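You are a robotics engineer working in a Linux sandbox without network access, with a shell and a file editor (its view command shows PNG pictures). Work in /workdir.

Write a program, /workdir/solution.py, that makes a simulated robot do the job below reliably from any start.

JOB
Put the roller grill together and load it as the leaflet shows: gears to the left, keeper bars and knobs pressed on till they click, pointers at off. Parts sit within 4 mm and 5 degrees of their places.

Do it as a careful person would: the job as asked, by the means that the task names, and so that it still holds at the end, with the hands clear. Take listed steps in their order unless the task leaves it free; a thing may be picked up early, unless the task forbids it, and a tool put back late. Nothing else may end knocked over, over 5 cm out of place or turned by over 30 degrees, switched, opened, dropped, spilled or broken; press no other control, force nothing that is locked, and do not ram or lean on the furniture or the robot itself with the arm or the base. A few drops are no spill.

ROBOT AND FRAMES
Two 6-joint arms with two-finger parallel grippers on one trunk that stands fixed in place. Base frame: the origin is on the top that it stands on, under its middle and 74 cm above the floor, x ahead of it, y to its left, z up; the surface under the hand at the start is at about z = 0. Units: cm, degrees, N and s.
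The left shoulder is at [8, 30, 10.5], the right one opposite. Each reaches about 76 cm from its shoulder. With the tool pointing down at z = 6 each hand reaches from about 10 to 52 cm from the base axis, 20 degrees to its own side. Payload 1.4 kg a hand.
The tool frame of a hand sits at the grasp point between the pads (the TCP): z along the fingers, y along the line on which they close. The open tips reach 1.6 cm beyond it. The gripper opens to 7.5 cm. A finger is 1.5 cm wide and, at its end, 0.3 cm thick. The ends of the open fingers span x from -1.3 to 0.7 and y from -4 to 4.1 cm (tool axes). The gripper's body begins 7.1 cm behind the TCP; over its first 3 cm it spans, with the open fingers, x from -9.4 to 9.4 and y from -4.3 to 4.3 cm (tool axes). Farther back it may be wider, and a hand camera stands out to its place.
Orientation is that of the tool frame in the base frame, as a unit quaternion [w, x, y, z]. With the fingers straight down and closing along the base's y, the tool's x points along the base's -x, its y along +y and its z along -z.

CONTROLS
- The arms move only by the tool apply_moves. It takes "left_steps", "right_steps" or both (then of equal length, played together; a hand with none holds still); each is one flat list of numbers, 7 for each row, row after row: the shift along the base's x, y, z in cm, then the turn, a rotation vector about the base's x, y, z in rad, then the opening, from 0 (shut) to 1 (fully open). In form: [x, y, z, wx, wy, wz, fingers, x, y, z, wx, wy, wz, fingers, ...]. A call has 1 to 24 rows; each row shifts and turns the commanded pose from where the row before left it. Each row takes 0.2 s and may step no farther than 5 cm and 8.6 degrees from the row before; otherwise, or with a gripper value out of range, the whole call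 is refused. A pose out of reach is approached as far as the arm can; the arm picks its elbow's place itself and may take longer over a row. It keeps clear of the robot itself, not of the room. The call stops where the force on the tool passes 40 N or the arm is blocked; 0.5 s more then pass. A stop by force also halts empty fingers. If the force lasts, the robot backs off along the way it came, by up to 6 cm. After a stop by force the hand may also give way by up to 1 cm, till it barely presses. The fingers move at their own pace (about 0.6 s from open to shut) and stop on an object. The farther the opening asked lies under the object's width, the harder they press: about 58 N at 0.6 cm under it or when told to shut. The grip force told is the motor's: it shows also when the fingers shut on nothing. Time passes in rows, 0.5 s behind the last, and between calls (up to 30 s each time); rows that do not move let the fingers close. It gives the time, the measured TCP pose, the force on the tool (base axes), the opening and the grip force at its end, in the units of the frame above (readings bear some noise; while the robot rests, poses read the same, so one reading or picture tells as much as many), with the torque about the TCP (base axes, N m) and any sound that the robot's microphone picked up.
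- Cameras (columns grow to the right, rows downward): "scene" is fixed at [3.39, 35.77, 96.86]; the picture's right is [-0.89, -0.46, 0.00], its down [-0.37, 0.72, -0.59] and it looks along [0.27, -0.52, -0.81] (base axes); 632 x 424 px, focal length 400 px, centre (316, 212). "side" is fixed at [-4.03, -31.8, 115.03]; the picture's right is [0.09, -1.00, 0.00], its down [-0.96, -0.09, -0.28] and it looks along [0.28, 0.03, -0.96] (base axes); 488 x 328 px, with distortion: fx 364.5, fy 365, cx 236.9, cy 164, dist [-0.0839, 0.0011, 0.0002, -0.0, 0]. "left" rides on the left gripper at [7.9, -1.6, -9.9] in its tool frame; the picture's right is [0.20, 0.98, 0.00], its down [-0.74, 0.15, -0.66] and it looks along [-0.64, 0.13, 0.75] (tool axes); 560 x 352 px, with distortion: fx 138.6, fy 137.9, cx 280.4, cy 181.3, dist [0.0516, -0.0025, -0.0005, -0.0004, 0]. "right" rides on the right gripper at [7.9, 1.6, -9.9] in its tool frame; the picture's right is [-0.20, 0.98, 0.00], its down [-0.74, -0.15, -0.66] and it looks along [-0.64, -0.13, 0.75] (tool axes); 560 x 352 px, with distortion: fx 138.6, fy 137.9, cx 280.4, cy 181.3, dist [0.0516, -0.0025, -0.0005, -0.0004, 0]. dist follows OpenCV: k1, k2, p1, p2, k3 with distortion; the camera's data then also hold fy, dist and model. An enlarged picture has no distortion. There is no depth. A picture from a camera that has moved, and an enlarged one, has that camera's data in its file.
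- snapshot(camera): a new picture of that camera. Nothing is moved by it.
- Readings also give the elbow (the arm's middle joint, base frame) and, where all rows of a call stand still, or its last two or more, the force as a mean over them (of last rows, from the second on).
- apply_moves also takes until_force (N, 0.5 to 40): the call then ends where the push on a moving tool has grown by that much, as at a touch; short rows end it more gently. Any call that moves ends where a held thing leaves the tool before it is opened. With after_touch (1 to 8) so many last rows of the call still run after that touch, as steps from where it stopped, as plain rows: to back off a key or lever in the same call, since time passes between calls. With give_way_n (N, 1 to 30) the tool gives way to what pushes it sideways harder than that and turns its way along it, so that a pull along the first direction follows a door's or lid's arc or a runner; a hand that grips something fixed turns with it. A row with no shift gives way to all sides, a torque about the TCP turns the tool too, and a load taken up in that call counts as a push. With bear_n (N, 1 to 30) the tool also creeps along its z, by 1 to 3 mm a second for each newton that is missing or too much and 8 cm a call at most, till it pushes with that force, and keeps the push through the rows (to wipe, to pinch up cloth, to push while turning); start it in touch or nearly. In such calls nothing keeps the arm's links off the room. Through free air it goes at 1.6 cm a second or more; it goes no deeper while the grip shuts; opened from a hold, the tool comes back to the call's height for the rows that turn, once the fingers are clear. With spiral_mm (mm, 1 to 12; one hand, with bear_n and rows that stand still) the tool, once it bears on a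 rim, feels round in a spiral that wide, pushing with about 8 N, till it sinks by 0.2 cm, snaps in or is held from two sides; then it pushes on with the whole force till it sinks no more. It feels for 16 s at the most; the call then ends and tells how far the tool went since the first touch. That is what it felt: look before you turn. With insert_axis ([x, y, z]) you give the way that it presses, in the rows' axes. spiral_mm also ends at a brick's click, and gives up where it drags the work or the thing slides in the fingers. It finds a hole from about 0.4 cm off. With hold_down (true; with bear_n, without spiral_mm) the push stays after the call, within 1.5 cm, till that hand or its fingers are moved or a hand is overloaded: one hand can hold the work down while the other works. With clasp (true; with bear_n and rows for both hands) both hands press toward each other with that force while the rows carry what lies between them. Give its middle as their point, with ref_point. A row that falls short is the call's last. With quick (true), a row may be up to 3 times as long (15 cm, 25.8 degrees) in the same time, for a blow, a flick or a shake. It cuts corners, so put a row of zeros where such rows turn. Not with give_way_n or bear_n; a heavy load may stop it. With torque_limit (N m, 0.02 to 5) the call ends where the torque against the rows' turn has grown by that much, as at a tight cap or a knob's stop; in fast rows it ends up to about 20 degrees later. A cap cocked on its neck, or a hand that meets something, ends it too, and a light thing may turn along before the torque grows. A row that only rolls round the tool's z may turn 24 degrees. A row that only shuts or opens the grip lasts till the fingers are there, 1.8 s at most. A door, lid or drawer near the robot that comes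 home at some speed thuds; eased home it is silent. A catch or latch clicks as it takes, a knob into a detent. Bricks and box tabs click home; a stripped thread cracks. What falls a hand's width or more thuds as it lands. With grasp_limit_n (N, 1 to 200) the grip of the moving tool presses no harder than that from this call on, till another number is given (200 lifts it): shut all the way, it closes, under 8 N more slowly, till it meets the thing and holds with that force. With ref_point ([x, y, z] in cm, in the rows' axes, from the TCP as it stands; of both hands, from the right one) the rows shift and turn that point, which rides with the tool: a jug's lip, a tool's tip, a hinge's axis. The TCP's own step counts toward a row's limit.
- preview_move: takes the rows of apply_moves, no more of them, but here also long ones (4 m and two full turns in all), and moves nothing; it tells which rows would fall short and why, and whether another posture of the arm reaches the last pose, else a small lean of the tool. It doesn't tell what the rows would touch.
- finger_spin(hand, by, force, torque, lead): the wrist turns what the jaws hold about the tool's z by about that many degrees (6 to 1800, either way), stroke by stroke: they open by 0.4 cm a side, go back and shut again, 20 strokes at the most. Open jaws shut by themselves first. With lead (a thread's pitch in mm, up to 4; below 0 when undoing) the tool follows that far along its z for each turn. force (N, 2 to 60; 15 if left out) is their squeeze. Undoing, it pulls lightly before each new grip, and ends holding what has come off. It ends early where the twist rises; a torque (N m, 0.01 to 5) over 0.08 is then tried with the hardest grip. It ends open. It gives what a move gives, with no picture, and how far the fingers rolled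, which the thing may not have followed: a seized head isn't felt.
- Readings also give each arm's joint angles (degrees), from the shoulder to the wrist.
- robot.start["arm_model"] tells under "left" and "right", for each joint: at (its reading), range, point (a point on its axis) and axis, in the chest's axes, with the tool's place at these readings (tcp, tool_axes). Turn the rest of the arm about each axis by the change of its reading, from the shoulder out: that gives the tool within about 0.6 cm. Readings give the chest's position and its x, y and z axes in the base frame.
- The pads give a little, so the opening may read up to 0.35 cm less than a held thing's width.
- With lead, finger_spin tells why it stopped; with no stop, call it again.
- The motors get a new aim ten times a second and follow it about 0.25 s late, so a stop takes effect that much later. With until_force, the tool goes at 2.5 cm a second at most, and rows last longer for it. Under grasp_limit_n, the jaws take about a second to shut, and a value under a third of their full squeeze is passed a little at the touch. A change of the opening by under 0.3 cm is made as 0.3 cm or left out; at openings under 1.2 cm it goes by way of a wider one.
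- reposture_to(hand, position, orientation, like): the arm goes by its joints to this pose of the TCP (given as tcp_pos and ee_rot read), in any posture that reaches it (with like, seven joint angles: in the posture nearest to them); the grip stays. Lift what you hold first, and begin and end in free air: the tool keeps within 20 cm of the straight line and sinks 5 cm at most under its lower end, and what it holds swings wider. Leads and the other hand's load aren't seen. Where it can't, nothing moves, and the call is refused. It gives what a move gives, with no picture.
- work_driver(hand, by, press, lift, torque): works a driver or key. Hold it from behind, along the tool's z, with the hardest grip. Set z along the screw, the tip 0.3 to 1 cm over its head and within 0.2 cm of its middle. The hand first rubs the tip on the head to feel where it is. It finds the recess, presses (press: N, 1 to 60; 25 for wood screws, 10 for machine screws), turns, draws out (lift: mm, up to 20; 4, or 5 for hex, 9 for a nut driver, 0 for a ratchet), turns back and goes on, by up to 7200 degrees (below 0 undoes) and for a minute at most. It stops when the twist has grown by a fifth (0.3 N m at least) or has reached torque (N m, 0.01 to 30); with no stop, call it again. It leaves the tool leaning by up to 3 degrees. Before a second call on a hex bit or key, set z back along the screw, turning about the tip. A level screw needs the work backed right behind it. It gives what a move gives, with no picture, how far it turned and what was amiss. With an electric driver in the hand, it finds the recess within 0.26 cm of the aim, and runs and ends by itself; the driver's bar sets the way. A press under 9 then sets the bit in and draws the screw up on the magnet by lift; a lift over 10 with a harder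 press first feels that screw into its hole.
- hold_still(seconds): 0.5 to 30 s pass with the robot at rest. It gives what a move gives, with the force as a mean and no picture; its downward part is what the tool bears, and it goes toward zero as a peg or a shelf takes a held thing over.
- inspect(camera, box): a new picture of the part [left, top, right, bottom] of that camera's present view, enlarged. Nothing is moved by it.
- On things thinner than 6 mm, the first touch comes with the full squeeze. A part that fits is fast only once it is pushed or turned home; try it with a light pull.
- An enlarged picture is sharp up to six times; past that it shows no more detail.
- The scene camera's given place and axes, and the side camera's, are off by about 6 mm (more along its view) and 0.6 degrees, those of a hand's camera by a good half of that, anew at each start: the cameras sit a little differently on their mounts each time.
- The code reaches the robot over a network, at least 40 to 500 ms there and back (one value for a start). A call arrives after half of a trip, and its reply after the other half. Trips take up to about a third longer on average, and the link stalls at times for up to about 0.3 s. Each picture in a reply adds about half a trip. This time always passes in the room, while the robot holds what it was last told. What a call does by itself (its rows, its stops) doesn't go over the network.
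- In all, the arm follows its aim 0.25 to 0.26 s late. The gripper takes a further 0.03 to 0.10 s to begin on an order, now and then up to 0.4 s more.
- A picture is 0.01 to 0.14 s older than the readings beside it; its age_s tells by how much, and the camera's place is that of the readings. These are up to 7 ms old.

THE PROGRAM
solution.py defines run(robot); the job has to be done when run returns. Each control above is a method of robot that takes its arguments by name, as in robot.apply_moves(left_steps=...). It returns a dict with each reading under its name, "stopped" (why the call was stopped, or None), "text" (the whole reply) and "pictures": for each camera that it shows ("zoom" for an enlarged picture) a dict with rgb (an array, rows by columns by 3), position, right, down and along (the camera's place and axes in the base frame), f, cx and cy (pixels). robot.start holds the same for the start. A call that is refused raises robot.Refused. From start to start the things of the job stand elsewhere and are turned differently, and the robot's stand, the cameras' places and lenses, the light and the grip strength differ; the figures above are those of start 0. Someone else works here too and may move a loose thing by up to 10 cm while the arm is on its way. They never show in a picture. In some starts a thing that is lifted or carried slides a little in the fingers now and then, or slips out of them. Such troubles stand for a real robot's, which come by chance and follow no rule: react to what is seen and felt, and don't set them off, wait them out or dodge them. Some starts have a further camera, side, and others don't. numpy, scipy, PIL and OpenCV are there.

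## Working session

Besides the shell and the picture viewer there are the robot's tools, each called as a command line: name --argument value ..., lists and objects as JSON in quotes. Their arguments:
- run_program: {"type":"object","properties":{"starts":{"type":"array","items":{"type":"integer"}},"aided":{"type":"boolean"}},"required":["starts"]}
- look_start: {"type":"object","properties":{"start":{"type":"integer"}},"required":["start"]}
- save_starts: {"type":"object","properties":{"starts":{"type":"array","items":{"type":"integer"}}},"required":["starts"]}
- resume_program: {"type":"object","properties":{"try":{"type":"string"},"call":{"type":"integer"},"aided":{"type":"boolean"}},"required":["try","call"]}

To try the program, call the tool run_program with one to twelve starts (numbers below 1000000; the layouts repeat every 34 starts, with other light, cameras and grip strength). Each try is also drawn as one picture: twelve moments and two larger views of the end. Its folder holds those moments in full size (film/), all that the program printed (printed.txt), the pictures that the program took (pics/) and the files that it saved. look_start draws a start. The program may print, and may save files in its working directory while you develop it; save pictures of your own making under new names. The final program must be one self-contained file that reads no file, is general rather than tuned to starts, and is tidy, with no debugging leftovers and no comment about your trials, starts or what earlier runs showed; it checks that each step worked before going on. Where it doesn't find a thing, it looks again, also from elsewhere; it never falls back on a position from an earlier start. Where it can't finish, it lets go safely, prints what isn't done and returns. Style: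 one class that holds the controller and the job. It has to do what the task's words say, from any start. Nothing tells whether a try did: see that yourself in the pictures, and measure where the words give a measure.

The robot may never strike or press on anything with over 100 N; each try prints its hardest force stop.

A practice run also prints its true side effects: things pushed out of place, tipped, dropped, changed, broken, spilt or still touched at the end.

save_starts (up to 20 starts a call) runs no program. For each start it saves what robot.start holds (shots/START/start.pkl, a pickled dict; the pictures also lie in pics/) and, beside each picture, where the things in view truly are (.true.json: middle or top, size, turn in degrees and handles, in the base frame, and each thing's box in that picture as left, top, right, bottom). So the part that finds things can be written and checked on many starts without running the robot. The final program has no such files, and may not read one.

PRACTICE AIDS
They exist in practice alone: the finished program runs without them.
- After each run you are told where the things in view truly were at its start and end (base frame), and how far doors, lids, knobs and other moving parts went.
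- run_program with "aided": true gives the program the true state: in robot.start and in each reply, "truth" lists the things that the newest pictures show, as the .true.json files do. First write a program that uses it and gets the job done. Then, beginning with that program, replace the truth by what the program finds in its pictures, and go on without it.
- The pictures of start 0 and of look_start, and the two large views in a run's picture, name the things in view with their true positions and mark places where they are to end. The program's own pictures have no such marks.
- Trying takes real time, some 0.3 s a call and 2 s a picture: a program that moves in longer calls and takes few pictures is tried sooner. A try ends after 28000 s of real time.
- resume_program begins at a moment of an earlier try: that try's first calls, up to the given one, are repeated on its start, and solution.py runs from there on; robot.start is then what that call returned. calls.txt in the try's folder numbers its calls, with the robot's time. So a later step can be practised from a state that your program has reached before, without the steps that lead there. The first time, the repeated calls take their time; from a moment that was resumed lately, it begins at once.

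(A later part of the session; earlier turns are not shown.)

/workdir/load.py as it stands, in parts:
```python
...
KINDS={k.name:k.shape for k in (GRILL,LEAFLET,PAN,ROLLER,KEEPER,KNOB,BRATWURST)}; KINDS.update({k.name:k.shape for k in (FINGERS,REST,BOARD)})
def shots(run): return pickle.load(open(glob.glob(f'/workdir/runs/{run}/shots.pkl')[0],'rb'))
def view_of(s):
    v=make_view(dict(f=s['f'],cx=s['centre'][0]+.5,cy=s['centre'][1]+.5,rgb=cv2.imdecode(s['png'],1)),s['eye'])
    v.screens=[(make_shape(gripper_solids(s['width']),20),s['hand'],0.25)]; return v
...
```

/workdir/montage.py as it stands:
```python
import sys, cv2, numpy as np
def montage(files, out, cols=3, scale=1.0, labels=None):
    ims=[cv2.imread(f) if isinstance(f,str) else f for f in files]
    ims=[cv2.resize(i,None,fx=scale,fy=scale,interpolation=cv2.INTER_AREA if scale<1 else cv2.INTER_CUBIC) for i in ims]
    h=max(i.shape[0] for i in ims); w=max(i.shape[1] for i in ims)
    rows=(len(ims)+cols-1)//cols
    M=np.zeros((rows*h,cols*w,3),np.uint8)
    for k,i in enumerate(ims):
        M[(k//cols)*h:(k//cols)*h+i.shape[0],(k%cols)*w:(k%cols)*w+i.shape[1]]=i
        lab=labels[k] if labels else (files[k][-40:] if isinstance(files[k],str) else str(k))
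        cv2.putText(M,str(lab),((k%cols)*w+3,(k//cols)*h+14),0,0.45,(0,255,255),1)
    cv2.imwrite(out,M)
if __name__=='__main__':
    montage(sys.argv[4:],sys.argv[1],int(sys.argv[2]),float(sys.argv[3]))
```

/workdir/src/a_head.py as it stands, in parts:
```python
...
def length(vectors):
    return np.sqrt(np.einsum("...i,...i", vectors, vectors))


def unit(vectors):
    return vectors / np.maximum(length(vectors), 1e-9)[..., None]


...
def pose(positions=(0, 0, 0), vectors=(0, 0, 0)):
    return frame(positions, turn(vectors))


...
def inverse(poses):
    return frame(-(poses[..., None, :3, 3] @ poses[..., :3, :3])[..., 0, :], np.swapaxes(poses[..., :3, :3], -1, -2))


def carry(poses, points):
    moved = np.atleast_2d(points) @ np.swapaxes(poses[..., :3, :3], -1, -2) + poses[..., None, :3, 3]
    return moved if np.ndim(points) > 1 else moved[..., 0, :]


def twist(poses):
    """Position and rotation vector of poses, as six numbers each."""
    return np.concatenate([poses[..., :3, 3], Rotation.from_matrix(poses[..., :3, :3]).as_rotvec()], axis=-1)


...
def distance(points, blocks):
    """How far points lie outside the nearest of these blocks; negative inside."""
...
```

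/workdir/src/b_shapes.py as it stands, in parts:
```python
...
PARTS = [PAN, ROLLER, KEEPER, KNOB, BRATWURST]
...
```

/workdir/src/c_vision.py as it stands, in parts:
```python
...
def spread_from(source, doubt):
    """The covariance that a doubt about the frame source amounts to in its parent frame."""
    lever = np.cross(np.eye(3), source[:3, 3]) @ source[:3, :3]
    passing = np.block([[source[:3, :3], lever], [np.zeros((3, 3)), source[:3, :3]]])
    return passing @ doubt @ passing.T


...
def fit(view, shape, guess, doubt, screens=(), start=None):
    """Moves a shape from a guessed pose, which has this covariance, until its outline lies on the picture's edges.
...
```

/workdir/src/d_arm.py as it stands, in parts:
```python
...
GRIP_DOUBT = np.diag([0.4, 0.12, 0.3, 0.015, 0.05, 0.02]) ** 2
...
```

View /workdir/m.png

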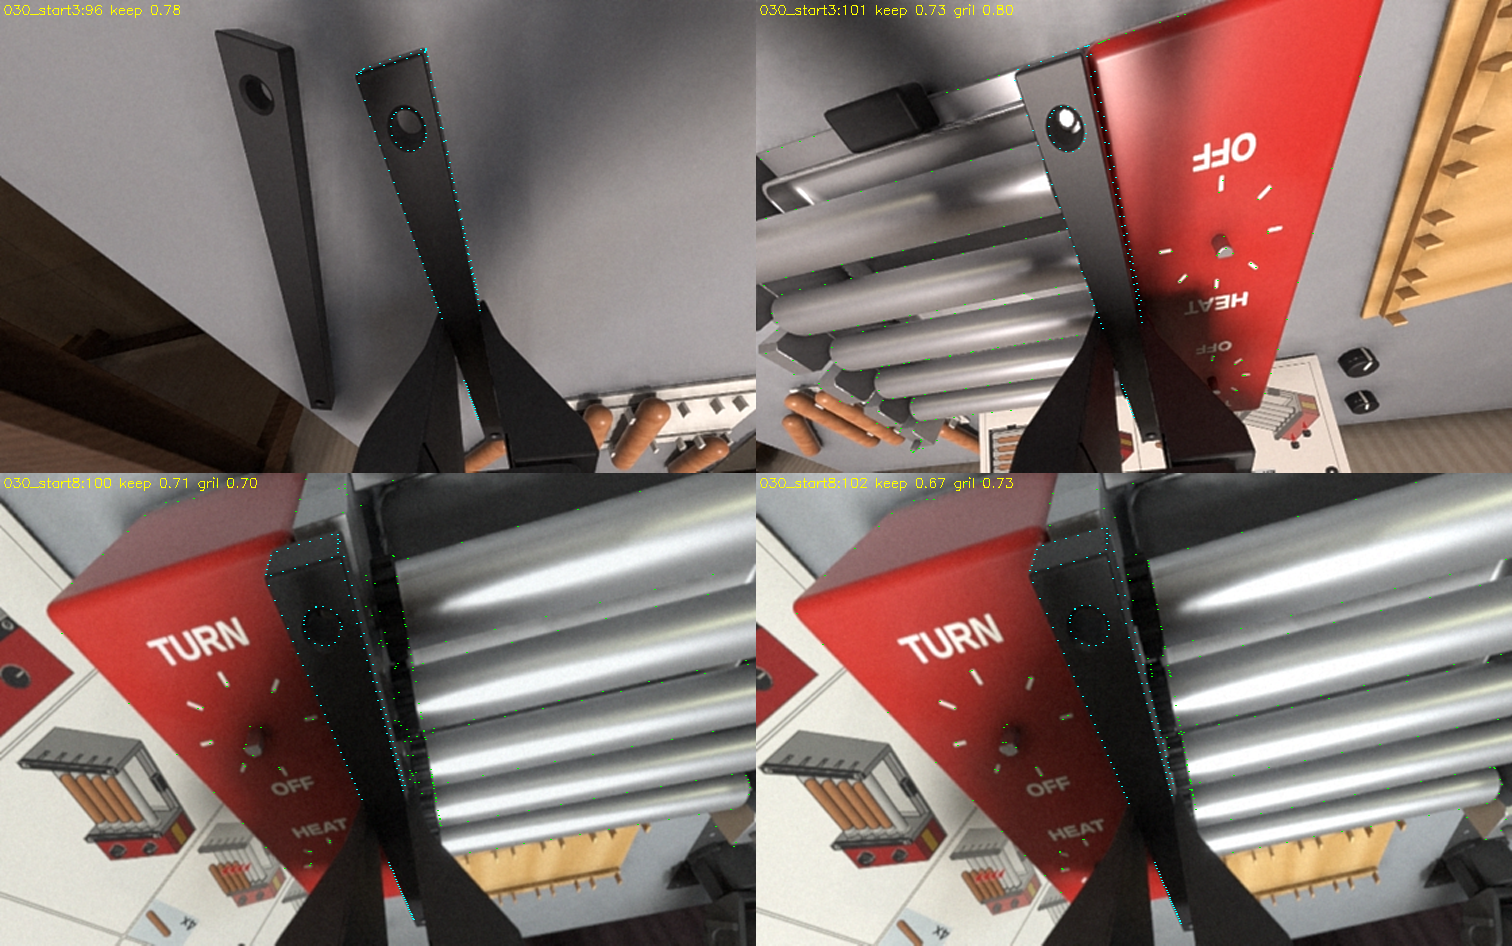

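```bash
cd /workdir && cat > t31.py <<'E'
from load import *
KK={k.name:k for k in PARTS}
for st in (1,2,3,5,6,7,8,10,13,17):
    S=shots(f'030_start{st}'); prev=-9; n=0
    for i,s in enumerate(S):
        fs=[f for f in s['fits'] if f['name'] in KK and abs(s['width']-KK[f['name']].width)<0.45 and s['tag']=='' and distance(carry(inverse(f['guess']),s['hand'][:3,3]),KK[f['name']].blocks)<1.5]
        if not fs: continue
        f=fs[-1]; first=i-prev>2; prev=i; n+=1
        d=f['pose'][:3,3]-f['guess'][:3,3]; rot=twist(inverse(s['hand'])@f['pose']@inverse(f['guess'])@s['hand'])[4]
        if first or (length(d)<0.35 and abs(rot)<0.05): continue
        v=view_of(s); g=inverse(s['hand'])@f['guess']; scr=[(KINDS[a],p,q) for a,p,q in f['screens'] if a]
        t=fit(v,KINDS[f['name']],f['guess'],spread_from(inverse(g),GRIP_DOUBT*np.square((.25,1,.25,1,.25,1))),scr)
        ray=unit(f['pose'][:3,3]-s['eye'][:3,3])
        print(st,s['call'],f['name'][:4],'d',d@s['hand'][:3,:3],'rot%.0f'%np.degrees(rot),'ray%.2f'%(d@ray),'loose %.2f tight %.2f'%(f['score'],t.score),'apart %.2f'%length(t.pose[:3,3]-f['pose'][:3,3]))
E
python t31.py | tail -50
```

```text
1 697 brat d [-0.12 -0.02 -0.39] rot-6 ray-0.25 loose 0.62 tight 0.55 apart 0.42
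1 699 brat d [ 0.12 -0.03  0.3 ] rot6 ray0.18 loose 0.81 tight 0.68 apart 0.33
2 189 drip d [0.18 0.09 0.62] rot0 ray0.25 loose 0.76 tight 0.62 apart 0.51
3 428 keep d [-0.05  0.26 -0.76] rot-2 ray-0.54 loose 0.73 tight 0.67 apart 0.80
3 507 keep d [ 0.01  0.15 -0.5 ] rot-0 ray-0.39 loose 0.65 tight 0.66 apart 0.54
3 509 keep d [-0.01  0.2  -0.3 ] rot-1 ray-0.22 loose 0.66 tight 0.65 apart 0.30
5 115 drip d [0.05 0.05 0.48] rot1 ray0.26 loose 0.77 tight 0.71 apart 0.18
5 119 drip d [0.22 0.11 0.5 ] rot2 ray0.16 loose 0.77 tight 0.61 apart 0.30
5 155 drip d [-0.19  0.03  0.38] rot0 ray0.32 loose 0.77 tight 0.78 apart 0.17
5 186 roll d [-0.08  0.03  0.43] rot-1 ray0.36 loose 0.75 tight 0.71 apart 0.34
5 723 brat d [-0.05  0.   -0.18] rot-4 ray-0.11 loose 0.72 tight 0.65 apart 0.21
5 725 brat d [ 0.08 -0.01  0.04] rot4 ray-0.02 loose 0.85 tight 0.72 apart 0.11
6 405 keep d [ 0.03  0.23 -0.79] rot1 ray-0.63 loose 0.65 tight 0.70 apart 0.86
7 219 drip d [ 0.43  0.11 -0.19] rot1 ray-0.39 loose 0.53 tight 0.52 apart 0.33
7 221 drip d [-0.71 -0.19  0.88] rot9 ray1.02 loose 0.52 tight 0.50 apart 1.25
7 242 drip d [ 0.23 -0.    0.49] rot9 ray0.20 loose 0.61 tight 0.49 apart 0.61
7 245 drip d [0.26 0.15 0.68] rot7 ray0.22 loose 0.59 tight 0.54 apart 0.63
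7 250 drip d [-0.03  0.12 -0.29] rot9 ray-0.24 loose 0.81 tight 0.40 apart 0.26
7 431 roll d [0.28 0.05 0.22] rot6 ray-0.02 loose 0.70 tight 0.69 apart 0.37
7 435 roll d [-0.22 -0.08 -0.87] rot-6 ray-0.46 loose 0.68 tight 0.50 apart 0.91
7 452 roll d [ 0.03  0.05 -0.67] rot-1 ray-0.48 loose 0.71 tight 0.75 apart 0.71
7 469 roll d [-0.05 -0.07  0.58] rot0 ray0.44 loose 0.76 tight 0.72 apart 0.57
7 533 roll d [ 0.32 -0.01 -0.29] rot1 ray-0.42 loose 0.65 tight 0.61 apart 0.45
7 538 roll d [-0.26  0.04  0.31] rot-1 ray0.39 loose 0.58 tight 0.54 apart 0.27
7 550 roll d [ 0.51  0.04 -0.02] rot3 ray-0.31 loose 0.82 tight 0.59 apart 0.49
7 646 keep d [ 0.23  0.15 -0.43] rot3 ray-0.49 loose 0.59 tight 0.74 apart 0.52
7 651 keep d [-0.02 -0.02  0.38] rot-1 ray0.31 loose 0.71 tight 0.64 apart 0.28
8 118 drip d [-0.02  0.06  0.7 ] rot-1 ray0.43 loose 0.79 tight 0.54 apart 0.78
8 423 keep d [ 0.05 -0.07  0.48] rot0 ray0.36 loose 0.72 tight 0.65 apart 0.46
8 470 keep d [ 0.17 -0.1   0.25] rot3 ray0.11 loose 0.70 tight 0.65 apart 0.30
8 490 keep d [-0.53 -0.15  0.34] rot-1 ray0.60 loose 0.67 tight 0.59 apart 0.62
8 495 keep d [ 0.53 -0.19 -0.01] rot1 ray-0.29 loose 0.71 tight 0.62 apart 0.54
8 534 keep d [ 0.08  0.22 -0.59] rot2 ray-0.52 loose 0.71 tight 0.65 apart 0.66
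10 140 drip d [-0.17  0.05  0.37] rot0 ray0.28 loose 0.77 tight 0.75 apart 0.13
10 545 knob d [ 0.22 -0.02 -0.35] rot0 ray-0.41 loose 0.70 tight 0.63 apart 0.24
10 835 brat d [-0.12 -0.04  0.1 ] rot-3 ray0.16 loose 0.67 tight 0.57 apart 0.13
13 184 roll d [-0.2  -0.02 -0.11] rot-4 ray0.05 loose 0.60 tight 0.50 apart 0.28
13 203 roll d [ 0.01 -0.02 -0.37] rot1 ray-0.29 loose 0.65 tight 0.62 apart 0.34
13 225 roll d [ 0.39 -0.19  0.38] rot6 ray0.07 loose 0.61 tight 0.57 apart 0.59
13 228 roll d [-0.39 -0.04 -0.39] rot-6 ray-0.03 loose 0.57 tight 0.53 apart 0.63
13 239 roll d [ 0.41 -0.14 -0.03] rot0 ray-0.26 loose 0.72 tight 0.63 apart 0.35
13 254 roll d [-0.38 -0.09  0.22] rot-1 ray0.42 loose 0.62 tight 0.54 apart 0.43
13 434 keep d [-0.08  0.21 -0.7 ] rot0 ray-0.48 loose 0.70 tight 0.77 apart 0.75
13 609 knob d [-0.36  0.03  0.34] rot2 ray0.48 loose 0.69 tight 0.63 apart 0.34
13 760 brat d [-0.1  -0.01 -0.21] rot-5 ray-0.10 loose 0.64 tight 0.57 apart 0.26
13 763 brat d [ 0.14 -0.01  0.09] rot5 ray-0.01 loose 0.83 tight 0.67 apart 0.19
17 112 drip d [-0.08  0.06  0.34] rot0 ray0.21 loose 0.80 tight 0.75 apart 0.09
17 605 brat d [-0.08 -0.01 -0.06] rot-3 ray-0.00 loose 0.71 tight 0.67 apart 0.13
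17 676 brat d [-0.03 -0.04 -0.22] rot-3 ray-0.16 loose 0.63 tight 0.58 apart 0.24
17 678 brat d [ 0.09 -0.01  0.11] rot3 ray0.04 loose 0.82 tight 0.73 apart 0.14
```

```bash
cd /workdir && wc -l src/*.py && cat src/a_head.py src/b_shapes.py
```

```text
  172 src/a_head.py
  218 src/b_shapes.py
  187 src/c_vision.py
  116 src/d_arm.py
  232 src/e_move.py
  293 src/f_see.py
   84 src/g_plan.py
  214 src/h_job.py
 1516 total
"""Puts the roller grill together and loads it: pan, rollers, keeper bars, knobs, bratwursts.

Lengths are in cm, angles in radians, and poses are 4 x 4 matrices (or stacks of them).
The grill's frame has x to its right, y to its back and z up, with the origin under its middle.
"""
import contextlib
import functools
import itertools
import re
from types import SimpleNamespace as Record

import cv2
import numpy as np
from scipy import ndimage
from scipy.linalg import block_diag
from scipy.spatial import ConvexHull
from scipy.spatial.transform import Rotation

# ---------------------------------------------------------------- geometry

X, Y, Z = np.eye(3)
DEGREE = np.pi / 180


def length(vectors):
    return np.sqrt(np.einsum("...i,...i", vectors, vectors))


def unit(vectors):
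    return vectors / np.maximum(length(vectors), 1e-9)[..., None]


def turn(vectors):
    """The rotation matrices of rotation vectors."""
    vectors = np.asarray(vectors, float)
    share = length(vectors)[..., None, None] / np.pi
    cross = vectors[..., [[0, 2, 1], [2, 0, 0], [1, 0, 0]]] * [[0, -1, 1], [1, 0, -1], [-1, 1, 0]]
    return np.eye(3) + np.sinc(share) * cross + np.sinc(share / 2) ** 2 / 2 * (cross @ cross)


def frame(positions, matrices):
    result = np.zeros(np.broadcast_shapes(np.shape(positions)[:-1], np.shape(matrices)[:-2]) + (4, 4))
    result[..., :3, :3], result[..., :3, 3], result[..., 3, 3] = matrices, positions, 1
    return result


def pose(positions=(0, 0, 0), vectors=(0, 0, 0)):
    return frame(positions, turn(vectors))


def spins(axis, angles):
    return pose(vectors=np.multiply.outer(angles, axis))


def inverse(poses):
    return frame(-(poses[..., None, :3, 3] @ poses[..., :3, :3])[..., 0, :], np.swapaxes(poses[..., :3, :3], -1, -2))


def carry(poses, points):
    moved = np.atleast_2d(points) @ np.swapaxes(poses[..., :3, :3], -1, -2) + poses[..., None, :3, 3]
    return moved if np.ndim(points) > 1 else moved[..., 0, :]


def twist(poses):
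    """Position and rotation vector of poses, as six numbers each."""
    return np.concatenate([poses[..., :3, 3], Rotation.from_matrix(poses[..., :3, :3]).as_rotvec()], axis=-1)


def untwist(numbers):
    return pose(numbers[..., :3], numbers[..., 3:])


def heading(poses):
    return np.arctan2(poses[..., 1, 0], poses[..., 0, 0])


def box(xs, ys, zs):
    return np.array(list(itertools.product(xs, ys, zs)), float)


def lathe(profile, axis=2, at=(0, 0, 0), sides=24):
    """Points of a body of revolution; the profile lists (place along the axis, radius)."""
    angles = (np.arange(sides) + 0.5) * 2 * np.pi / sides
    points = [(radius * np.cos(a), radius * np.sin(a), along) for along, radius in profile for a in angles]
    return np.roll(points, axis + 1, axis=1) + at


def rounded(xs, ys, zs, radius):
    """Points of a box with rounded edges."""
    ball = unit(np.array([d for d in itertools.product((-1, -0.41, 0, 0.41, 1), repeat=3) if max(map(abs, d)) == 1]))
    corners = box(*[(low + radius, high - radius) for low, high in (xs, ys, zs)])
    return (corners[:, None] + radius * ball).reshape(-1, 3)


def make_shape(solids, spacing=0.3):
    """A union of convex solids, each given as (points, tone): its faces and samples along its edges.

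    The tone says how the solid's colour differs from what lies around it.
    """
    planes, rows, balls = [], [], []
    for points, tone in solids:
        hull = ConvexHull(points)
        planes.append(np.unique(hull.equations.round(4), axis=0))
        middle = (points.min(0) + points.max(0)) / 2
        balls.append(np.r_[middle, length(points - middle).max()])
        for face, corner in itertools.product(range(len(hull.simplices)), range(3)):
            other = hull.neighbors[face, corner]
            first, second = hull.equations[[face, other], :3]
            if other < face or first @ second > 0.9995:
                continue
            a, b = points[np.delete(hull.simplices[face], corner)]
            count = int(length(b - a) / spacing) + 1
            rows += [np.hstack([a + (b - a) * (k + 0.5) / count, (b - a) / count, first, second, tone]) for k in range(count)]
    points, steps, first, second, tones = np.split(np.array(rows), 5, axis=1)
    return Record(planes=planes, balls=np.array(balls), points=points, steps=steps, first=first, second=second, tones=tones,
                  corners=box(*zip(points.min(0), points.max(0))))


def hidden(shape, eye, points, grow=-0.03):
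    """Which points the shape hides from the eye; all in the shape's frame."""
    rays = points - eye
    centres = shape.balls[:, :3] - eye
    along = np.clip(unit(rays) @ centres.T, 0, length(rays)[:, None])
    passes = length(centres) ** 2 - 2 * along * (unit(rays) @ centres.T) + along ** 2 < (shape.balls[:, 3] + max(grow, 0)) ** 2
    result = np.zeros(len(points), bool)
    for index in np.flatnonzero(passes.any(0)):
        planes, near = shape.planes[index], np.flatnonzero(passes[:, index] & ~result)
        outside = planes[:, :3] @ eye + planes[:, 3] - grow
        slope = rays[near] @ planes[:, :3].T
        crossing = -outside / np.where(np.abs(slope) < 1e-9, 1e-9, slope)
        enters = np.where(slope <= -1e-9, crossing, 0).max(1, initial=0)
        leaves = np.where(slope > -1e-9, crossing, 1).min(1, initial=1)
        result[near] = enters < leaves
    return result


def joined(shape, riders):
    """A shape with other shapes on it, each given as (shape, pose)."""
    parts = [(shape, np.eye(4)), *riders]
    turned = {name: np.vstack([getattr(part, name) @ place[:3, :3].T for part, place in parts]) for name in ("steps", "first", "second")}
    return Record(planes=[faces @ inverse(place) for part, place in parts for faces in part.planes],
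                  balls=np.vstack([np.c_[carry(place, part.balls[:, :3]), part.balls[:, 3]] for part, place in parts]),
                  points=np.vstack([carry(place, part.points) for part, place in parts]),
                  tones=np.vstack([part.tones for part, _ in parts]), corners=shape.corners, **turned)


def block(xs, ys, zs, radius=0.0):
    """A box with a rounded skin of this thickness, as an obstacle: its middle, half sizes and skin."""
    return np.r_[np.mean([xs, ys, zs], axis=1), np.ptp([xs, ys, zs], axis=1) / 2, radius]


def around(blocks):
    """The smallest block that holds all of these."""
    middles, halves = np.array(blocks)[:, :3], np.array(blocks)[:, 3:6] + np.array(blocks)[:, 6:]
    return block(*zip((middles - halves).min(0), (middles + halves).max(0)))


def distance(points, blocks):
    """How far points lie outside the nearest of these blocks; negative inside."""
    result = np.inf
    for item in blocks:
        a, b, c = (np.abs(points[..., k] - item[k]) - item[3 + k] for k in range(3))
        outside = np.sqrt(np.maximum(a, 0) ** 2 + np.maximum(b, 0) ** 2 + np.maximum(c, 0) ** 2)
        result = np.minimum(result, outside + np.minimum(np.maximum(np.maximum(a, b), c), 0) - item[6])
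    return result


def beads(points, radius=0.0):
    """Balls of one radius at these points, which stand for a moving body in clearance checks."""
    return np.c_[points, np.full(len(points), radius)]


# ---------------------------------------------------------------- the things of the job

BRIGHT, DARK, ANY = (0.58, 0.58, 0.58), (-0.58, -0.58, -0.58), (0, 0, 0)
REDDISH, WOODEN = (0.9, -0.45, -0.45), (0.8, 0.1, -0.9)
FLOOR, WALL_TOP, PANEL_TOP, SLOT_FLOOR, PITCH, BAY_MIDDLE = 1.2, 10.0, 10.05, 7.36, 3.6, 3.8
WALLS = (-6.5, 14.1)
FULL_WIDTH = 7.5
SHAFTS = ((-11.0, 5.4), (-11.0, -4.2))


def grill_solids():
    solids = [(box((-14.8, 14.8), (-10.5, 10.5), (0.55, FLOOR)), ANY),
              (rounded((-14.8, -7.2), (-10.5, 10.5), (FLOOR, PANEL_TOP), 0.45), REDDISH),
              (box((-5.8, 13.4), (9.85, 10.5), (FLOOR, 4.95)), ANY)]
    for middle in WALLS:
        xs = (middle - 0.69, middle + 0.69)
        solids.append((box(xs, (-10.5, 10.5), (FLOOR, SLOT_FLOOR)), ANY))
        for k in range(-3, 3):
            foot = np.clip((k * PITCH + 0.45, (k + 1) * PITCH - 0.45), -10.3, 10.3)
            outer = np.abs(foot) > 10
            foot = np.where(outer, np.sign(foot) * 10.5, foot)
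            top = np.where(outer, foot, foot + (0.28, -0.28))
            solids.append((np.vstack([box(xs, foot, (SLOT_FLOOR, WALL_TOP - 0.38)), box(xs, top, (WALL_TOP,))]), ANY))
        solids += [(lathe([(WALL_TOP, 0.3), (10.67, 0.3), (10.92, 0.18)], at=(middle, y, 0), sides=16), ANY) for y in (-9.3, 9.3)]
    for x, y in SHAFTS:
        solids.append((lathe([(PANEL_TOP, 0.28), (11.08, 0.28)], at=(x, y, 0), sides=16), np.negative(REDDISH)))
        tick = box((1.88, 2.37), (-0.06, 0.06), (-0.001, 0.001))
        solids += [(carry(pose((x, y, PANEL_TOP), -Z * (k + 2) * np.pi / 4), tick), (0, 0.7, 0.7)) for k in range(7)]
    return solids


def pan_solids():
    corner = lathe([(-1.2, 0.5), (-1.08, 0.73), (-0.8, 0.9), (0.78, 0.9)])
    body = (box((-8.27, 8.27), (-7.7, 9.5), [0])[:, None] + corner).reshape(-1, 3)
    return [(body, ANY), (rounded((-2.2, 2.2), (-10.4, -8.6), (-1.15, 1.22), 0.3), DARK)]


def roller_solids():
    return [(lathe([(-8.6, 1.31), (9.15, 1.31), (9.3, 1.16)], 0), ANY), (lathe([(-9.3, 1.52), (-8.6, 1.52)], 0), DARK),
            (lathe([(-10.8, 0.34), (-9.3, 0.34)], 0, sides=16), ANY), (lathe([(9.3, 0.34), (10.8, 0.34)], 0, sides=16), ANY)]


def keeper_solids():
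    holes = [lathe([(z - 0.001, 0.44), (z + 0.001, 0.44)], at=(0, y, 0), sides=16) for y in (-9.3, 9.3) for z in (-0.69, 0.69)]
    return [(points, DARK) for points in [box((-0.8, 0.8), (-10.5, 10.5), (-0.69, 0.69))] + holes]


def knob_solids():
    return [(lathe([(-1, 1.55), (-0.5, 1.55), (0.72, 1.5), (0.84, 1.465), (0.93, 1.375), (0.965, 1.25)]), DARK),
            (box((-0.125, 0.125), (-1.37, -0.17), (0.98, 0.99)), BRIGHT),
            (box((-0.125, 0.125), (-1.63, -1.4), (-0.84, 0.76)), BRIGHT)]


def knob_grasps(pitches, cost, sink):
    """Grasps of a knob; the more they lean, the more it matters that the pointer faces the hand camera."""
    grasps = make_grasps((0, 0, 0), range(0, 360, 15), pitches, [(0, cost)], sink)
    return [(tool, cost + max(tool[1, 0] / length(tool[:2, 0]) + 0.5, 0) * (0.5 + 6 * length(tool[:2, 2]) ** 2)) for tool, cost in grasps]


def bratwurst_solids():
    caps = [(end * (5.6 + 1.1 * np.sin(a)), 1.07 * np.cos(a)) for end in (-1, 1) for a in np.radians([0, 20, 40, 60, 80])]
    return [(lathe(caps, 0), REDDISH)]


def finger_solids(width):
    """The two blades of a gripper that is open by this width, in its tool frame."""
    tip = box((-0.8, 0.7), (0.03, 0.28), (1.45,))
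    neck = box((-2.4, 0.7), (0.04, 0.54), (-0.6,))
    root = box((-6.5, 0.7), (0.36, 2.46), (-5.35,))
    return [((np.vstack(piece) + Y * width / 2) * (1, side, 1), DARK) for side in (-1, 1) for piece in ((tip, neck), (neck, root))]


def gripper_solids(width):
    body = [box((-9.4, 0.8), (-width / 2 - 2.7, width / 2 + 2.7), (-7.3, -5.35)), box((-9.4, 0.4), (-5.2, 5.2), (-10, -7.3)),
            lathe([(-22, 3), (-10, 3)], at=(-4.4, 0, 0), sides=8)]
    return finger_solids(width) + [(points, DARK) for points in body]


def along(axis, half, count):
    return np.linspace(-half, half, count)[:, None] * axis


def make_grasps(centre, yaws, pitches, offsets, sink):
    """Ways to hold a thing near a point, each as (tool pose in its frame, cost).

    The fingers close along y turned by a yaw and lean about that line by a pitch. Their tips reach sink below
    the centre. The offsets, each with its cost, move the grasp towards the hand camera's side.
    """
    grasps = []
    for yaw, pitch, (offset, cost) in itertools.product(np.radians(yaws), np.radians(pitches), offsets):
        tips = carry(spins(Y, np.pi - pitch), [(-0.8, 0, 1.5), (0.7, 0, 1.5), (-0.05, 0, 1.5)])
        shift = (-offset - tips[2, 0] / 2, 0, -sink - tips[:, 2].min())
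        grasps.append((pose(centre, yaw * Z) @ pose(shift, (np.pi - pitch) * Y), cost + (pitch / 0.7) ** 2))
    return grasps


def pan_wall_grasps():
    walls = (((-9.05, 0.9, 0), 90), ((9.05, 0.9, 0), 90), ((0, 10.3, 0), 0))
    return [grasp for centre, yaw in walls
            for grasp in make_grasps(centre, (yaw, yaw + 180), (-15, 0, 15, 30), [(0, 2), (4, 3), (-4, 3)], 0.55)]


def make_kind(name, solids, spacing, blocks, grasps=(), makeshifts=(), **more):
    """A kind of thing. Beside its shape, its grasps and the blocks that stand for it as an obstacle, it has:

    makeshifts: further grasps, which serve only to move it about on the table;
    height, raised, lean: how high its middle lies over the table, how much higher on a stand, and how unevenly;
    flips, round: the turns that leave it the same, and whether any turn about its x axis does;
    turns: the turns that are hard to tell apart from afar; sure: the score of a fit that shows it for sure;
    balls: what stands for it in a hand;
    width, gap, play: how wide it is between the fingers, and how much wider they open to take it and to let it go;
    twirl: how far it may roll between the fingers about its z;
    seats, stops: its places in the grill, and the offsets from them at which it is lined up on the way in;
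    drop: how far over its seat it is let go; clicks: whether it is pressed home; slack: how far off its seat it may end.
    """
    usual = dict(height=0.0, raised=0.0, lean=0.01, flips=spins(Z, [0]), turns=spins(Z, [0]), round=False, sure=0.73,
                 squeeze=200, gap=1.5, play=1.0, twirl=0.0, seats=[None], drop=0.0, clicks=False, slack=0.45)
    every = [*grasps, *makeshifts]
    return Record(name=name, shape=make_shape(solids, spacing), blocks=blocks, grasps=np.array([tool for tool, _ in every]),
                  costs=np.array([cost for _, cost in every]), barred=np.repeat([0, np.inf], [len(grasps), len(makeshifts)]),
                  **{**usual, **more})


PITCHES = (-30, -20, -10, 0, 8, 16, 24, 32, 39, 45)
BOTH_WAYS = spins(Z, [0, np.pi])
GRILL = make_kind(
    "grill", grill_solids(), 0.4,
    [block((-14.8, 14.8), (-10.5, 10.5), (0, FLOOR)), block((-14.8, -5.8), (-10.5, 10.5), (0, WALL_TOP)),
     block((13.4, 14.8), (-10.5, 10.5), (0, WALL_TOP)), block((-5.8, 13.4), (9.85, 10.5), (0, 5)),
     *[block((x, x), (y, y), (WALL_TOP, 10.8), 0.3) for x, y in (*SHAFTS, *itertools.product(WALLS, (-9.3, 9.3)))]])
LEAFLET = make_kind(
    "leaflet", [(box((-21.2, 21.2), (0, 0.1), (0, 30)), BRIGHT)], 1.0,
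    [block((-21.2, 21.2), (-0.3, 0.6), (0, 30)), block((-12, 12), (0, 16), (0, 30))])
REST = make_kind(
    "roller rest", [(box((-7.5, 7.5), (-12, 12), (-0.35, 0.35)), WOODEN)], 0.4,
    [block((-7.5, 7.5), (-12, 12), (-0.35, 0.35)), *[block((x - 0.7, x + 0.7), (-11.8, 11.8), (0, 2.45)) for x in (-6, 6)]],
    height=0.35, flips=BOTH_WAYS, sure=0.58)
BOARD = make_kind(
    "sausage board", [(box((-6, 6), (-9, 9), (-0.3, 0.3)), BRIGHT)], 0.4,
    [block((-6, 6), (-9, 9), (-0.3, 0.3)), *[block((x - 0.5, x + 0.5), (-9, 9), (0, 1.9)) for x in (-4, 4)]],
    height=0.3, flips=BOTH_WAYS, sure=0.58)
PAN = make_kind(
    "drip pan", pan_solids(), 0.4, [block((-9.15, 9.15), (-8.6, 10.4), (-1.2, 0.8)), block((-2.2, 2.2), (-10.4, -8.6), (-1.2, 1.2))],
    make_grasps((0, -9.43, 0), (0, 180), (-10, -5, 0, 5, 10, 20, 30, 40), [(0, 0), (1.2, 0.2), (-1.2, 0.2)], 0.6),
    pan_wall_grasps(), height=1.2, sure=0.75, width=2.0, play=1.6, drop=0.3, slack=0.3,
    balls=beads(np.vstack([box(np.linspace(-8.2, 8.2, 5), np.linspace(-7.6, 9.4, 5), [-0.2]), [(0, -9.5, 0)]]), 0.95),
    seats=pose([(BAY_MIDDLE, -0.87, FLOOR + 1.2)]), stops=[(0, -1.2, 9), (0, -1.2, 4.5), (0, -1.2, 0.7), (0, 0, 0.15)])
ROLLER = make_kind(
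    "roller", roller_solids(), 0.3, [block((-8.2, 8.4), (0, 0), (0, 0), 1.31)],
    make_grasps((0, 0, 0), (0, 180), PITCHES, [(2, 0), (3.5, 0.6), (0, 1.5)], 0.85),
    make_grasps((0, 0, 0), (0, 180), PITCHES[3:], [(6, 4), (-6, 4)], 0.85),
    height=1.4, raised=1.3, turns=BOTH_WAYS, round=True, sure=0.68, width=2.6, play=0.6,
    balls=np.vstack([beads(along(X, 7.9, 9), 1.31), beads(along(X, 10.5, 2), 0.35)]),
    seats=pose([(BAY_MIDDLE, k * PITCH, 7.7) for k in (2, 1, 0, -1, -2)]), stops=[(0, 0, 4.15)])
KEEPER = make_kind(
    "keeper bar", keeper_solids(), 0.3, [block((-0.8, 0.8), (-10.5, 10.5), (-0.7, 0.7))],
    make_grasps((0, 0, 0), (90, -90), PITCHES, [(2, 0), (4, 0.8), (0, 1.5)], 0.35),
    make_grasps((0, 0, 0), (90, -90), PITCHES[3:], [(7, 4), (-7, 4)], 0.35),
    height=0.7, flips=BOTH_WAYS, sure=0.74, width=1.6, clicks=True,
    balls=beads(along(Y, 9.9, 13), 0.7), seats=pose([(x, 0, WALL_TOP + 0.7) for x in WALLS]), stops=[(0, 0, 1.35)])
KNOB = make_kind(
    "knob", knob_solids(), 0.15, [block((0, 0), (0, 0), (-0.6, -0.4), 1.57)],
    knob_grasps(PITCHES[2:], 0, 0.5),
    [(tool @ spins(X, roll * DEGREE), cost) for roll in (-20, -10, 10, 20) for tool, cost in knob_grasps(PITCHES[-2:], 4, 0.4)],
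    height=1.0, turns=spins(Z, np.radians(range(0, 360, 20))), sure=0.7, width=3.1, twirl=0.1, clicks=True,
    balls=beads(box((-0.4, 0.4), (-0.4, 0.4), [0]), 1.0), seats=pose([(x, y, PANEL_TOP + 0.96) for x, y in SHAFTS]),
    stops=[(0, 0, 1.25)])
BRATWURST = make_kind(
    "bratwurst", bratwurst_solids(), 0.3, [block((-5.6, 5.6), (0, 0), (0, 0), 1.1)],
    make_grasps((0, 0, 0), (0, 180), PITCHES, [(0, 0), (1.5, 0.8), (-1.5, 1), (3, 4), (-3, 4)], 0.55),
    height=1.1, raised=1.0, lean=0.05, flips=BOTH_WAYS, round=True, sure=0.77, squeeze=4,
    width=2.2, gap=0.9, play=0.8, drop=0.35, slack=0.3,
    balls=beads(along(X, 5.6, 7), 1.1), seats=pose([(BAY_MIDDLE, k * PITCH, 9.3) for k in (1.5, 0.5, -0.5, -1.5)]), stops=[(0, 0, 1)])
PARTS = [PAN, ROLLER, KEEPER, KNOB, BRATWURST]
STANDS = [REST, BOARD]
RACKS = [(ROLLER, along(Y, 9.6, 5)), (BRATWURST, along(Y, 6.6, 4))]
FINGERS = make_kind("fingers", finger_solids(FULL_WIDTH), 0.3, [])
FEET = [block((2, 10), (y - 10, y + 10), (0, 2)) for y in (-30, 30)]
ROOM = [block((75, 99), (-200, 200), (0, 200)), block((-3, -3), (0, 0), (0, 60), 6)]


def make_thing(kind, place, score=1.0):
    """A thing in the room, with the score of its latest sighting. Once it is in the grill, seat is its pose there."""
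    return Record(kind=kind, pose=place, score=score, seat=None)


def bounds(kind, place, margin):
    """The corners of a box around a thing, with a margin at its sides."""
    return carry(place, kind.shape.corners + np.sign(kind.shape.corners) * (margin, margin, min(margin, 1)))


def overlap(first, second):
    """Whether two things would fill the same space."""
    if any(thing.kind.name in (REST.name, BOARD.name) for thing in (first, second)):
        return False
    return any(distance(carry(inverse(a.pose) @ b.pose, b.kind.balls[:, :3]), a.kind.blocks).min() < 0.6
               for a, b in ((first, second), (second, first)))


def offset(kind, place, goal):
    """The shift and the turn by which a thing misses a goal, as far as they make a difference."""
    return min((twist(inverse(goal) @ place @ flip) * (1, 1, 1, not kind.round, 1, 1) for flip in kind.flips),
               key=lambda numbers: abs(numbers[5]))


def levelled(kind, place):
    """The pose without a round thing's idle turn about its own axis, or without a flat thing's slight, unreal tilt."""
    if kind.round:
        side = unit(np.cross(Z, place[:3, 0]))
        return frame(place[:3, 3], np.c_[place[:3, 0], side, np.cross(place[:3, 0], side)])
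    return pose(place[:3, 3], heading(place) * Z) if place[2, 2] > np.cos(4 * DEGREE) else place


def alike(kind):
    """The turns that leave a thing looking the same."""
    return (kind.flips[:, None] @ spins(X, np.radians(range(-60, 61, 10) if kind.round else [0]))).reshape(-1, 4, 4)
```

```bash
cd /workdir && cat src/c_vision.py
```

```text
# ---------------------------------------------------------------- fitting shapes to pictures

SECTOR = 15 * DEGREE


def camera_pose(picture):
    axes = np.transpose([picture["right"], picture["down"], picture["along"]])
    return frame(picture["position"], Rotation.from_matrix(axes).as_matrix())


def make_view(picture, eye):
    """An undistorted picture that was taken from the pose eye."""
    colours = picture["rgb"].astype(np.float32) + 25
    return Record(eye=eye, f=picture["f"], centre=np.array([picture["cx"], picture["cy"]]) - 0.5, colours=colours, screens=[],
                  blurred=functools.cache(lambda width: cv2.GaussianBlur(colours, (0, 0), width)))


def project(view, points):
    """The pixels of points in the camera's frame."""
    return view.centre + view.f * points[..., :2] / np.maximum(points[..., 2:], 1e-3)


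def sample(image, pixels):
    pixels = pixels.astype(np.float32)
    return cv2.remap(image, pixels[..., 0], pixels[..., 1], cv2.INTER_LINEAR, borderMode=cv2.BORDER_REPLICATE)


def spread(shift, tilt, rise=None, swing=None):
    """The covariance of a pose with these standard deviations; along and about z they may differ."""
    return np.diag([shift, shift, shift if rise is None else rise, tilt, tilt, tilt if swing is None else swing]) ** 2


def spread_from(source, doubt):
    """The covariance that a doubt about the frame source amounts to in its parent frame."""
    lever = np.cross(np.eye(3), source[:3, 3]) @ source[:3, :3]
    passing = np.block([[source[:3, :3], lever], [np.zeros((3, 3)), source[:3, :3]]])
    return passing @ doubt @ passing.T


def in_sight(view, points, screens):
    """Which of these points lie in the picture and behind none of the screens (shape, pose, growth)."""
    local = carry(inverse(view.eye), points)
    pixels = project(view, local)
    result = (local[:, 2] > 1.5) & (pixels > 3).all(1) & (pixels < np.subtract(view.colours.shape[1::-1], 4)).all(1)
    for shape, place, grow in screens:
        back = inverse(place)
        result[result] = ~hidden(shape, carry(back, view.eye[:3, 3]), carry(back, points[result]), grow)
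    return result


def outline(shape, eye, most):
    """Up to so many of the shape's edge samples that show from an eye in its frame.

    Edges of a rare direction or tone tell the most, so they get more weight.
    """
    rays = eye - shape.points
    first, second = (rays * shape.first).sum(1) > 0, (rays * shape.second).sum(1) > 0
    rim = first != second
    chosen = np.flatnonzero(rim | (first & second & ((shape.first * shape.second).sum(1) < 0.75)))
    stride = int(len(chosen) / most) + 1
    chosen = chosen[::stride]
    chosen = chosen[~hidden(shape, eye, shape.points[chosen])]
    steps, tones = shape.steps[chosen] * stride, shape.tones[chosen] * rim[chosen, None]
    groups = np.abs(steps).argmax(1) + 3 * tones.any(1)
    return Record(points=shape.points[chosen], steps=steps, tones=tones, outward=shape.first[chosen] + shape.second[chosen],
                  rarity=(np.bincount(groups, length(steps))[groups] + 2) ** -0.5)


def seen_outline(view, shape, place, screens, most):
    """The part of a shape's outline that the view shows, with its share of the whole."""
    line = outline(shape, carry(inverse(place), view.eye[:3, 3]), most)
    shown = in_sight(view, carry(place, line.points), [*view.screens, *screens])
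    return Record(share=shown.sum() / max(len(shown), 1), **{name: values[shown] for name, values in vars(line).items()})


def find_edges(view, line, place, blur):
    """The picture's edges across each sample of an outline, and how a small move of the shape shifts the samples."""
    local = inverse(view.eye) @ place
    points = carry(local, line.points)
    pixels = project(view, points)
    along = 10 * (project(view, carry(local, line.points + line.steps / 10)) - pixels)
    across = unit(along) @ [[0, 1], [-1, 0]]
    across[((project(view, carry(local, line.points + line.outward / 50)) - pixels) * across).sum(1) < 0] *= -1
    stride = max(1, round(blur / 1.5) / 2)
    offsets = stride * np.arange(-int(3 * blur / stride) - 3, int(3 * blur / stride) + 4)
    image = view.blurred(0.7 * stride)
    aside = unit(along) * np.clip(length(along) / 3, 0.5, 2.5)[:, None]
    profiles = sum(sample(image, (pixels + k * aside)[:, None] + across[:, None] * offsets[:, None]) for k in (-1, 0, 1))
    change = (profiles[:, :-2] - profiles[:, 2:]) / ndimage.uniform_filter1d(profiles.mean(2), 7, axis=1)[:, 1:-1, None]
    strength = np.where(line.tones.any(1)[:, None], np.maximum((change * line.tones[:, None]).sum(2), 0), length(change))
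    before, here, after = strength[:, :-2], strength[:, 1:-1], strength[:, 2:]
    peaks = (here > before) & (here >= after)
    pull = (view.f / points[:, 2:] * np.c_[across, -(across * points[:, :2]).sum(1) / points[:, 2]]) @ local[:3, :3]
    return Record(offsets=offsets[2:-2] + peaks * stride / 2 * (before - after) / np.minimum(before - 2 * here + after, -1e-9),
                  weights=peaks * here ** 2 / (here ** 2 + 0.08 ** 2) * (0.3 + 0.7 * here / (here.max(1, keepdims=True) + 1e-9)),
                  sizes=np.minimum(length(along) / 4 / stride, 1), slopes=np.c_[pull, np.cross(line.points, pull)])


def fit(view, shape, guess, doubt, screens=(), start=None):
    """Moves a shape from a guessed pose, which has this covariance, until its outline lies on the picture's edges.

    The score is the share of the visible outline that has found an edge.
    """
    place, prior = guess if start is None else start, np.linalg.inv(doubt)
    lever = length(shape.corners).max() / 2
    slack = np.sqrt(np.diag(doubt)[:3].max() + lever ** 2 * np.diag(doubt)[3:].max())
    blur = np.clip(view.f * slack / length(guess[:3, 3] - view.eye[:3, 3]), 2, 20)
    blurs = np.geomspace(blur, 1, int(2 * np.log(blur)) + 2)
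    for count, blur in enumerate(blurs):
        if count == 0 or count == len(blurs) - 2:
            line = seen_outline(view, shape, place, screens, 400 if blur > 2 else 1500)
        if len(line.points) < 10:
            return Record(pose=guess, doubt=doubt, score=0.0, share=0.0)
        edges = find_edges(view, line, place, blur)
        strayed, step = twist(inverse(guess) @ place), np.zeros(6)
        for _ in range(6):
            near = edges.weights * np.exp(-0.5 * ((edges.offsets - (edges.slopes @ step)[:, None]) / blur) ** 2)
            found = near.sum(1) / (near.sum(1) + 0.15)
            trusted = edges.slopes.T * found * edges.sizes / (2 * blur) ** 2
            knowledge = trusted @ edges.slopes + prior
            step = np.linalg.solve(knowledge, trusted @ ((near * edges.offsets).sum(1) / (near.sum(1) + 1e-9)) - prior @ strayed)
        place = place @ untwist(step)
    return Record(pose=place, doubt=np.linalg.inv(knowledge), score=np.average(found, weights=edges.sizes * line.rarity), share=line.share)


def edge_maps(view, middle, span, scale):
    """The view laid onto the level plane around a point, as a function that gives its edges of a tone and direction."""
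    steps = (np.arange(int(span * scale) + 1) - span * scale / 2) / scale
    points = middle + np.dstack([*np.meshgrid(steps, steps), np.zeros((len(steps),) * 2)])
    pixels = project(view, carry(inverse(view.eye), points))
    blur = 0.5 * view.f / length(middle - view.eye[:3, 3]) / scale
    image = sample(view.blurred(blur), pixels)
    shown = in_sight(view, points[::3, ::3].reshape(-1, 3), view.screens).reshape(points[::3, ::3].shape[:2])
    shown = cv2.resize(shown.astype(np.float32), image.shape[:2])
    slopes = [cv2.Sobel(image, -1, *order) / 4 / cv2.blur(image.mean(2), (5, 5))[..., None] for order in ((1, 0), (0, 1))]
    total = length(slopes[0]) ** 2 + length(slopes[1]) ** 2 + 1e-9

    @functools.cache
    def edges(tone, direction):
        change = -np.cos(direction * SECTOR) * slopes[0] - np.sin(direction * SECTOR) * slopes[1]
        strength = np.maximum(change @ tone, 0) if any(tone) else length(change)
        result = shown * strength ** 2 / (strength ** 2 + 0.12 ** 2) * (length(change) ** 2 / total) ** 4
        return cv2.GaussianBlur(cv2.dilate(result.astype(np.float32), np.ones((3, 3))), (0, 0), 0.8)

    return edges


def propose(view, kind, middle, reach):
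    """Level poses at a point's height and near it, the likeliest first, at which the view has edges like a thing's outline."""
    size, top = length(kind.shape.corners[:, :2]).max(), kind.shape.corners[:, 2].max()
    scale, level, eye = min(4, 40 / size), middle + max(top - 1.5, 0) * Z, view.eye[:3, 3]
    border, side = int((size + 3) * scale), int(2 * reach * scale)
    edges = edge_maps(view, level, (side + 2 * border) / scale, scale)
    yaws = np.linspace(0, 2 * np.pi / len(kind.flips), int(10 * size / len(kind.flips)), endpoint=False)
    scores = np.zeros((len(yaws), side, side), np.float32)
    for score, place in zip(scores, pose(middle, yaws[:, None] * Z)):
        line = outline(kind.shape, carry(inverse(place), eye), 70 * max(top, 2))
        rays = carry(place, np.array([line.points, line.points + line.steps, line.points + line.outward / 50])) - eye
        here, onward, outward = (eye + rays * (level[2] - eye[2]) / rays[..., 2:] - level) @ (1, 1j, 0)
        across = 1j * (onward - here) * np.sign(((outward - here) / (onward - here)).imag)
        weights = abs(across) * line.rarity * (line.points[:, 2] > top - 3.1) * (abs(here) * scale < border)
        corners = np.round(border + np.c_[here.real, here.imag] * scale).astype(int)
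        directions = np.round(np.angle(across) / SECTOR).astype(int) % round(2 * np.pi / SECTOR)
        for weight, (column, row), direction, tone in zip(*(item.tolist() for item in (weights / weights.sum(), corners, directions, line.tones))):
            if weight:
                score += weight * edges(tuple(tone), direction)[row:row + side, column:column + side]
    window = (len(yaws) // 3, int(3 * scale), int(3 * scale))
    peaks = np.argwhere((scores > 0.22) & (scores == ndimage.maximum_filter(scores, window, mode=("wrap", "nearest", "nearest"))))
    peaks = peaks[np.argsort(-scores[tuple(peaks.T)])]
    return pose(middle + (peaks[:, ::-1] - side / 2) * (1, 1, 0) / scale, yaws[peaks[:, :1]] * Z)


def spot_grill(view):
    """The two rough poses of the grill that go with the biggest red patch over the table, its control box."""
    xs, ys = np.meshgrid(np.arange(8, 62, 0.5), np.arange(-50, 50, 0.5))
    points = np.dstack([xs, ys, np.full(xs.shape, 8.5)])
    colours = np.log(sample(view.colours, project(view, carry(inverse(view.eye), points))))
    shown = in_sight(view, points.reshape(-1, 3), []).reshape(xs.shape)
    red, green, blue = np.moveaxis(colours - np.median(colours[shown], axis=0), -1, 0)
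    patches = ndimage.label(ndimage.binary_opening(shown & (red - green > 0.25) & (red - green > 2.5 * (green - blue)), iterations=2))[0]
    sizes = np.bincount(patches.ravel(), patches.ravel() > 0)
    if sizes.max() < 250:
        return []
    centre, sides, angle = cv2.minAreaRect(points[patches == sizes.argmax(), :2].astype(np.float32))
    return [pose((*centre, 0), np.radians(angle + 90 * (sides[0] > sides[1]) + flip) * Z) @ pose(11 * X) for flip in (0, 180)]
```

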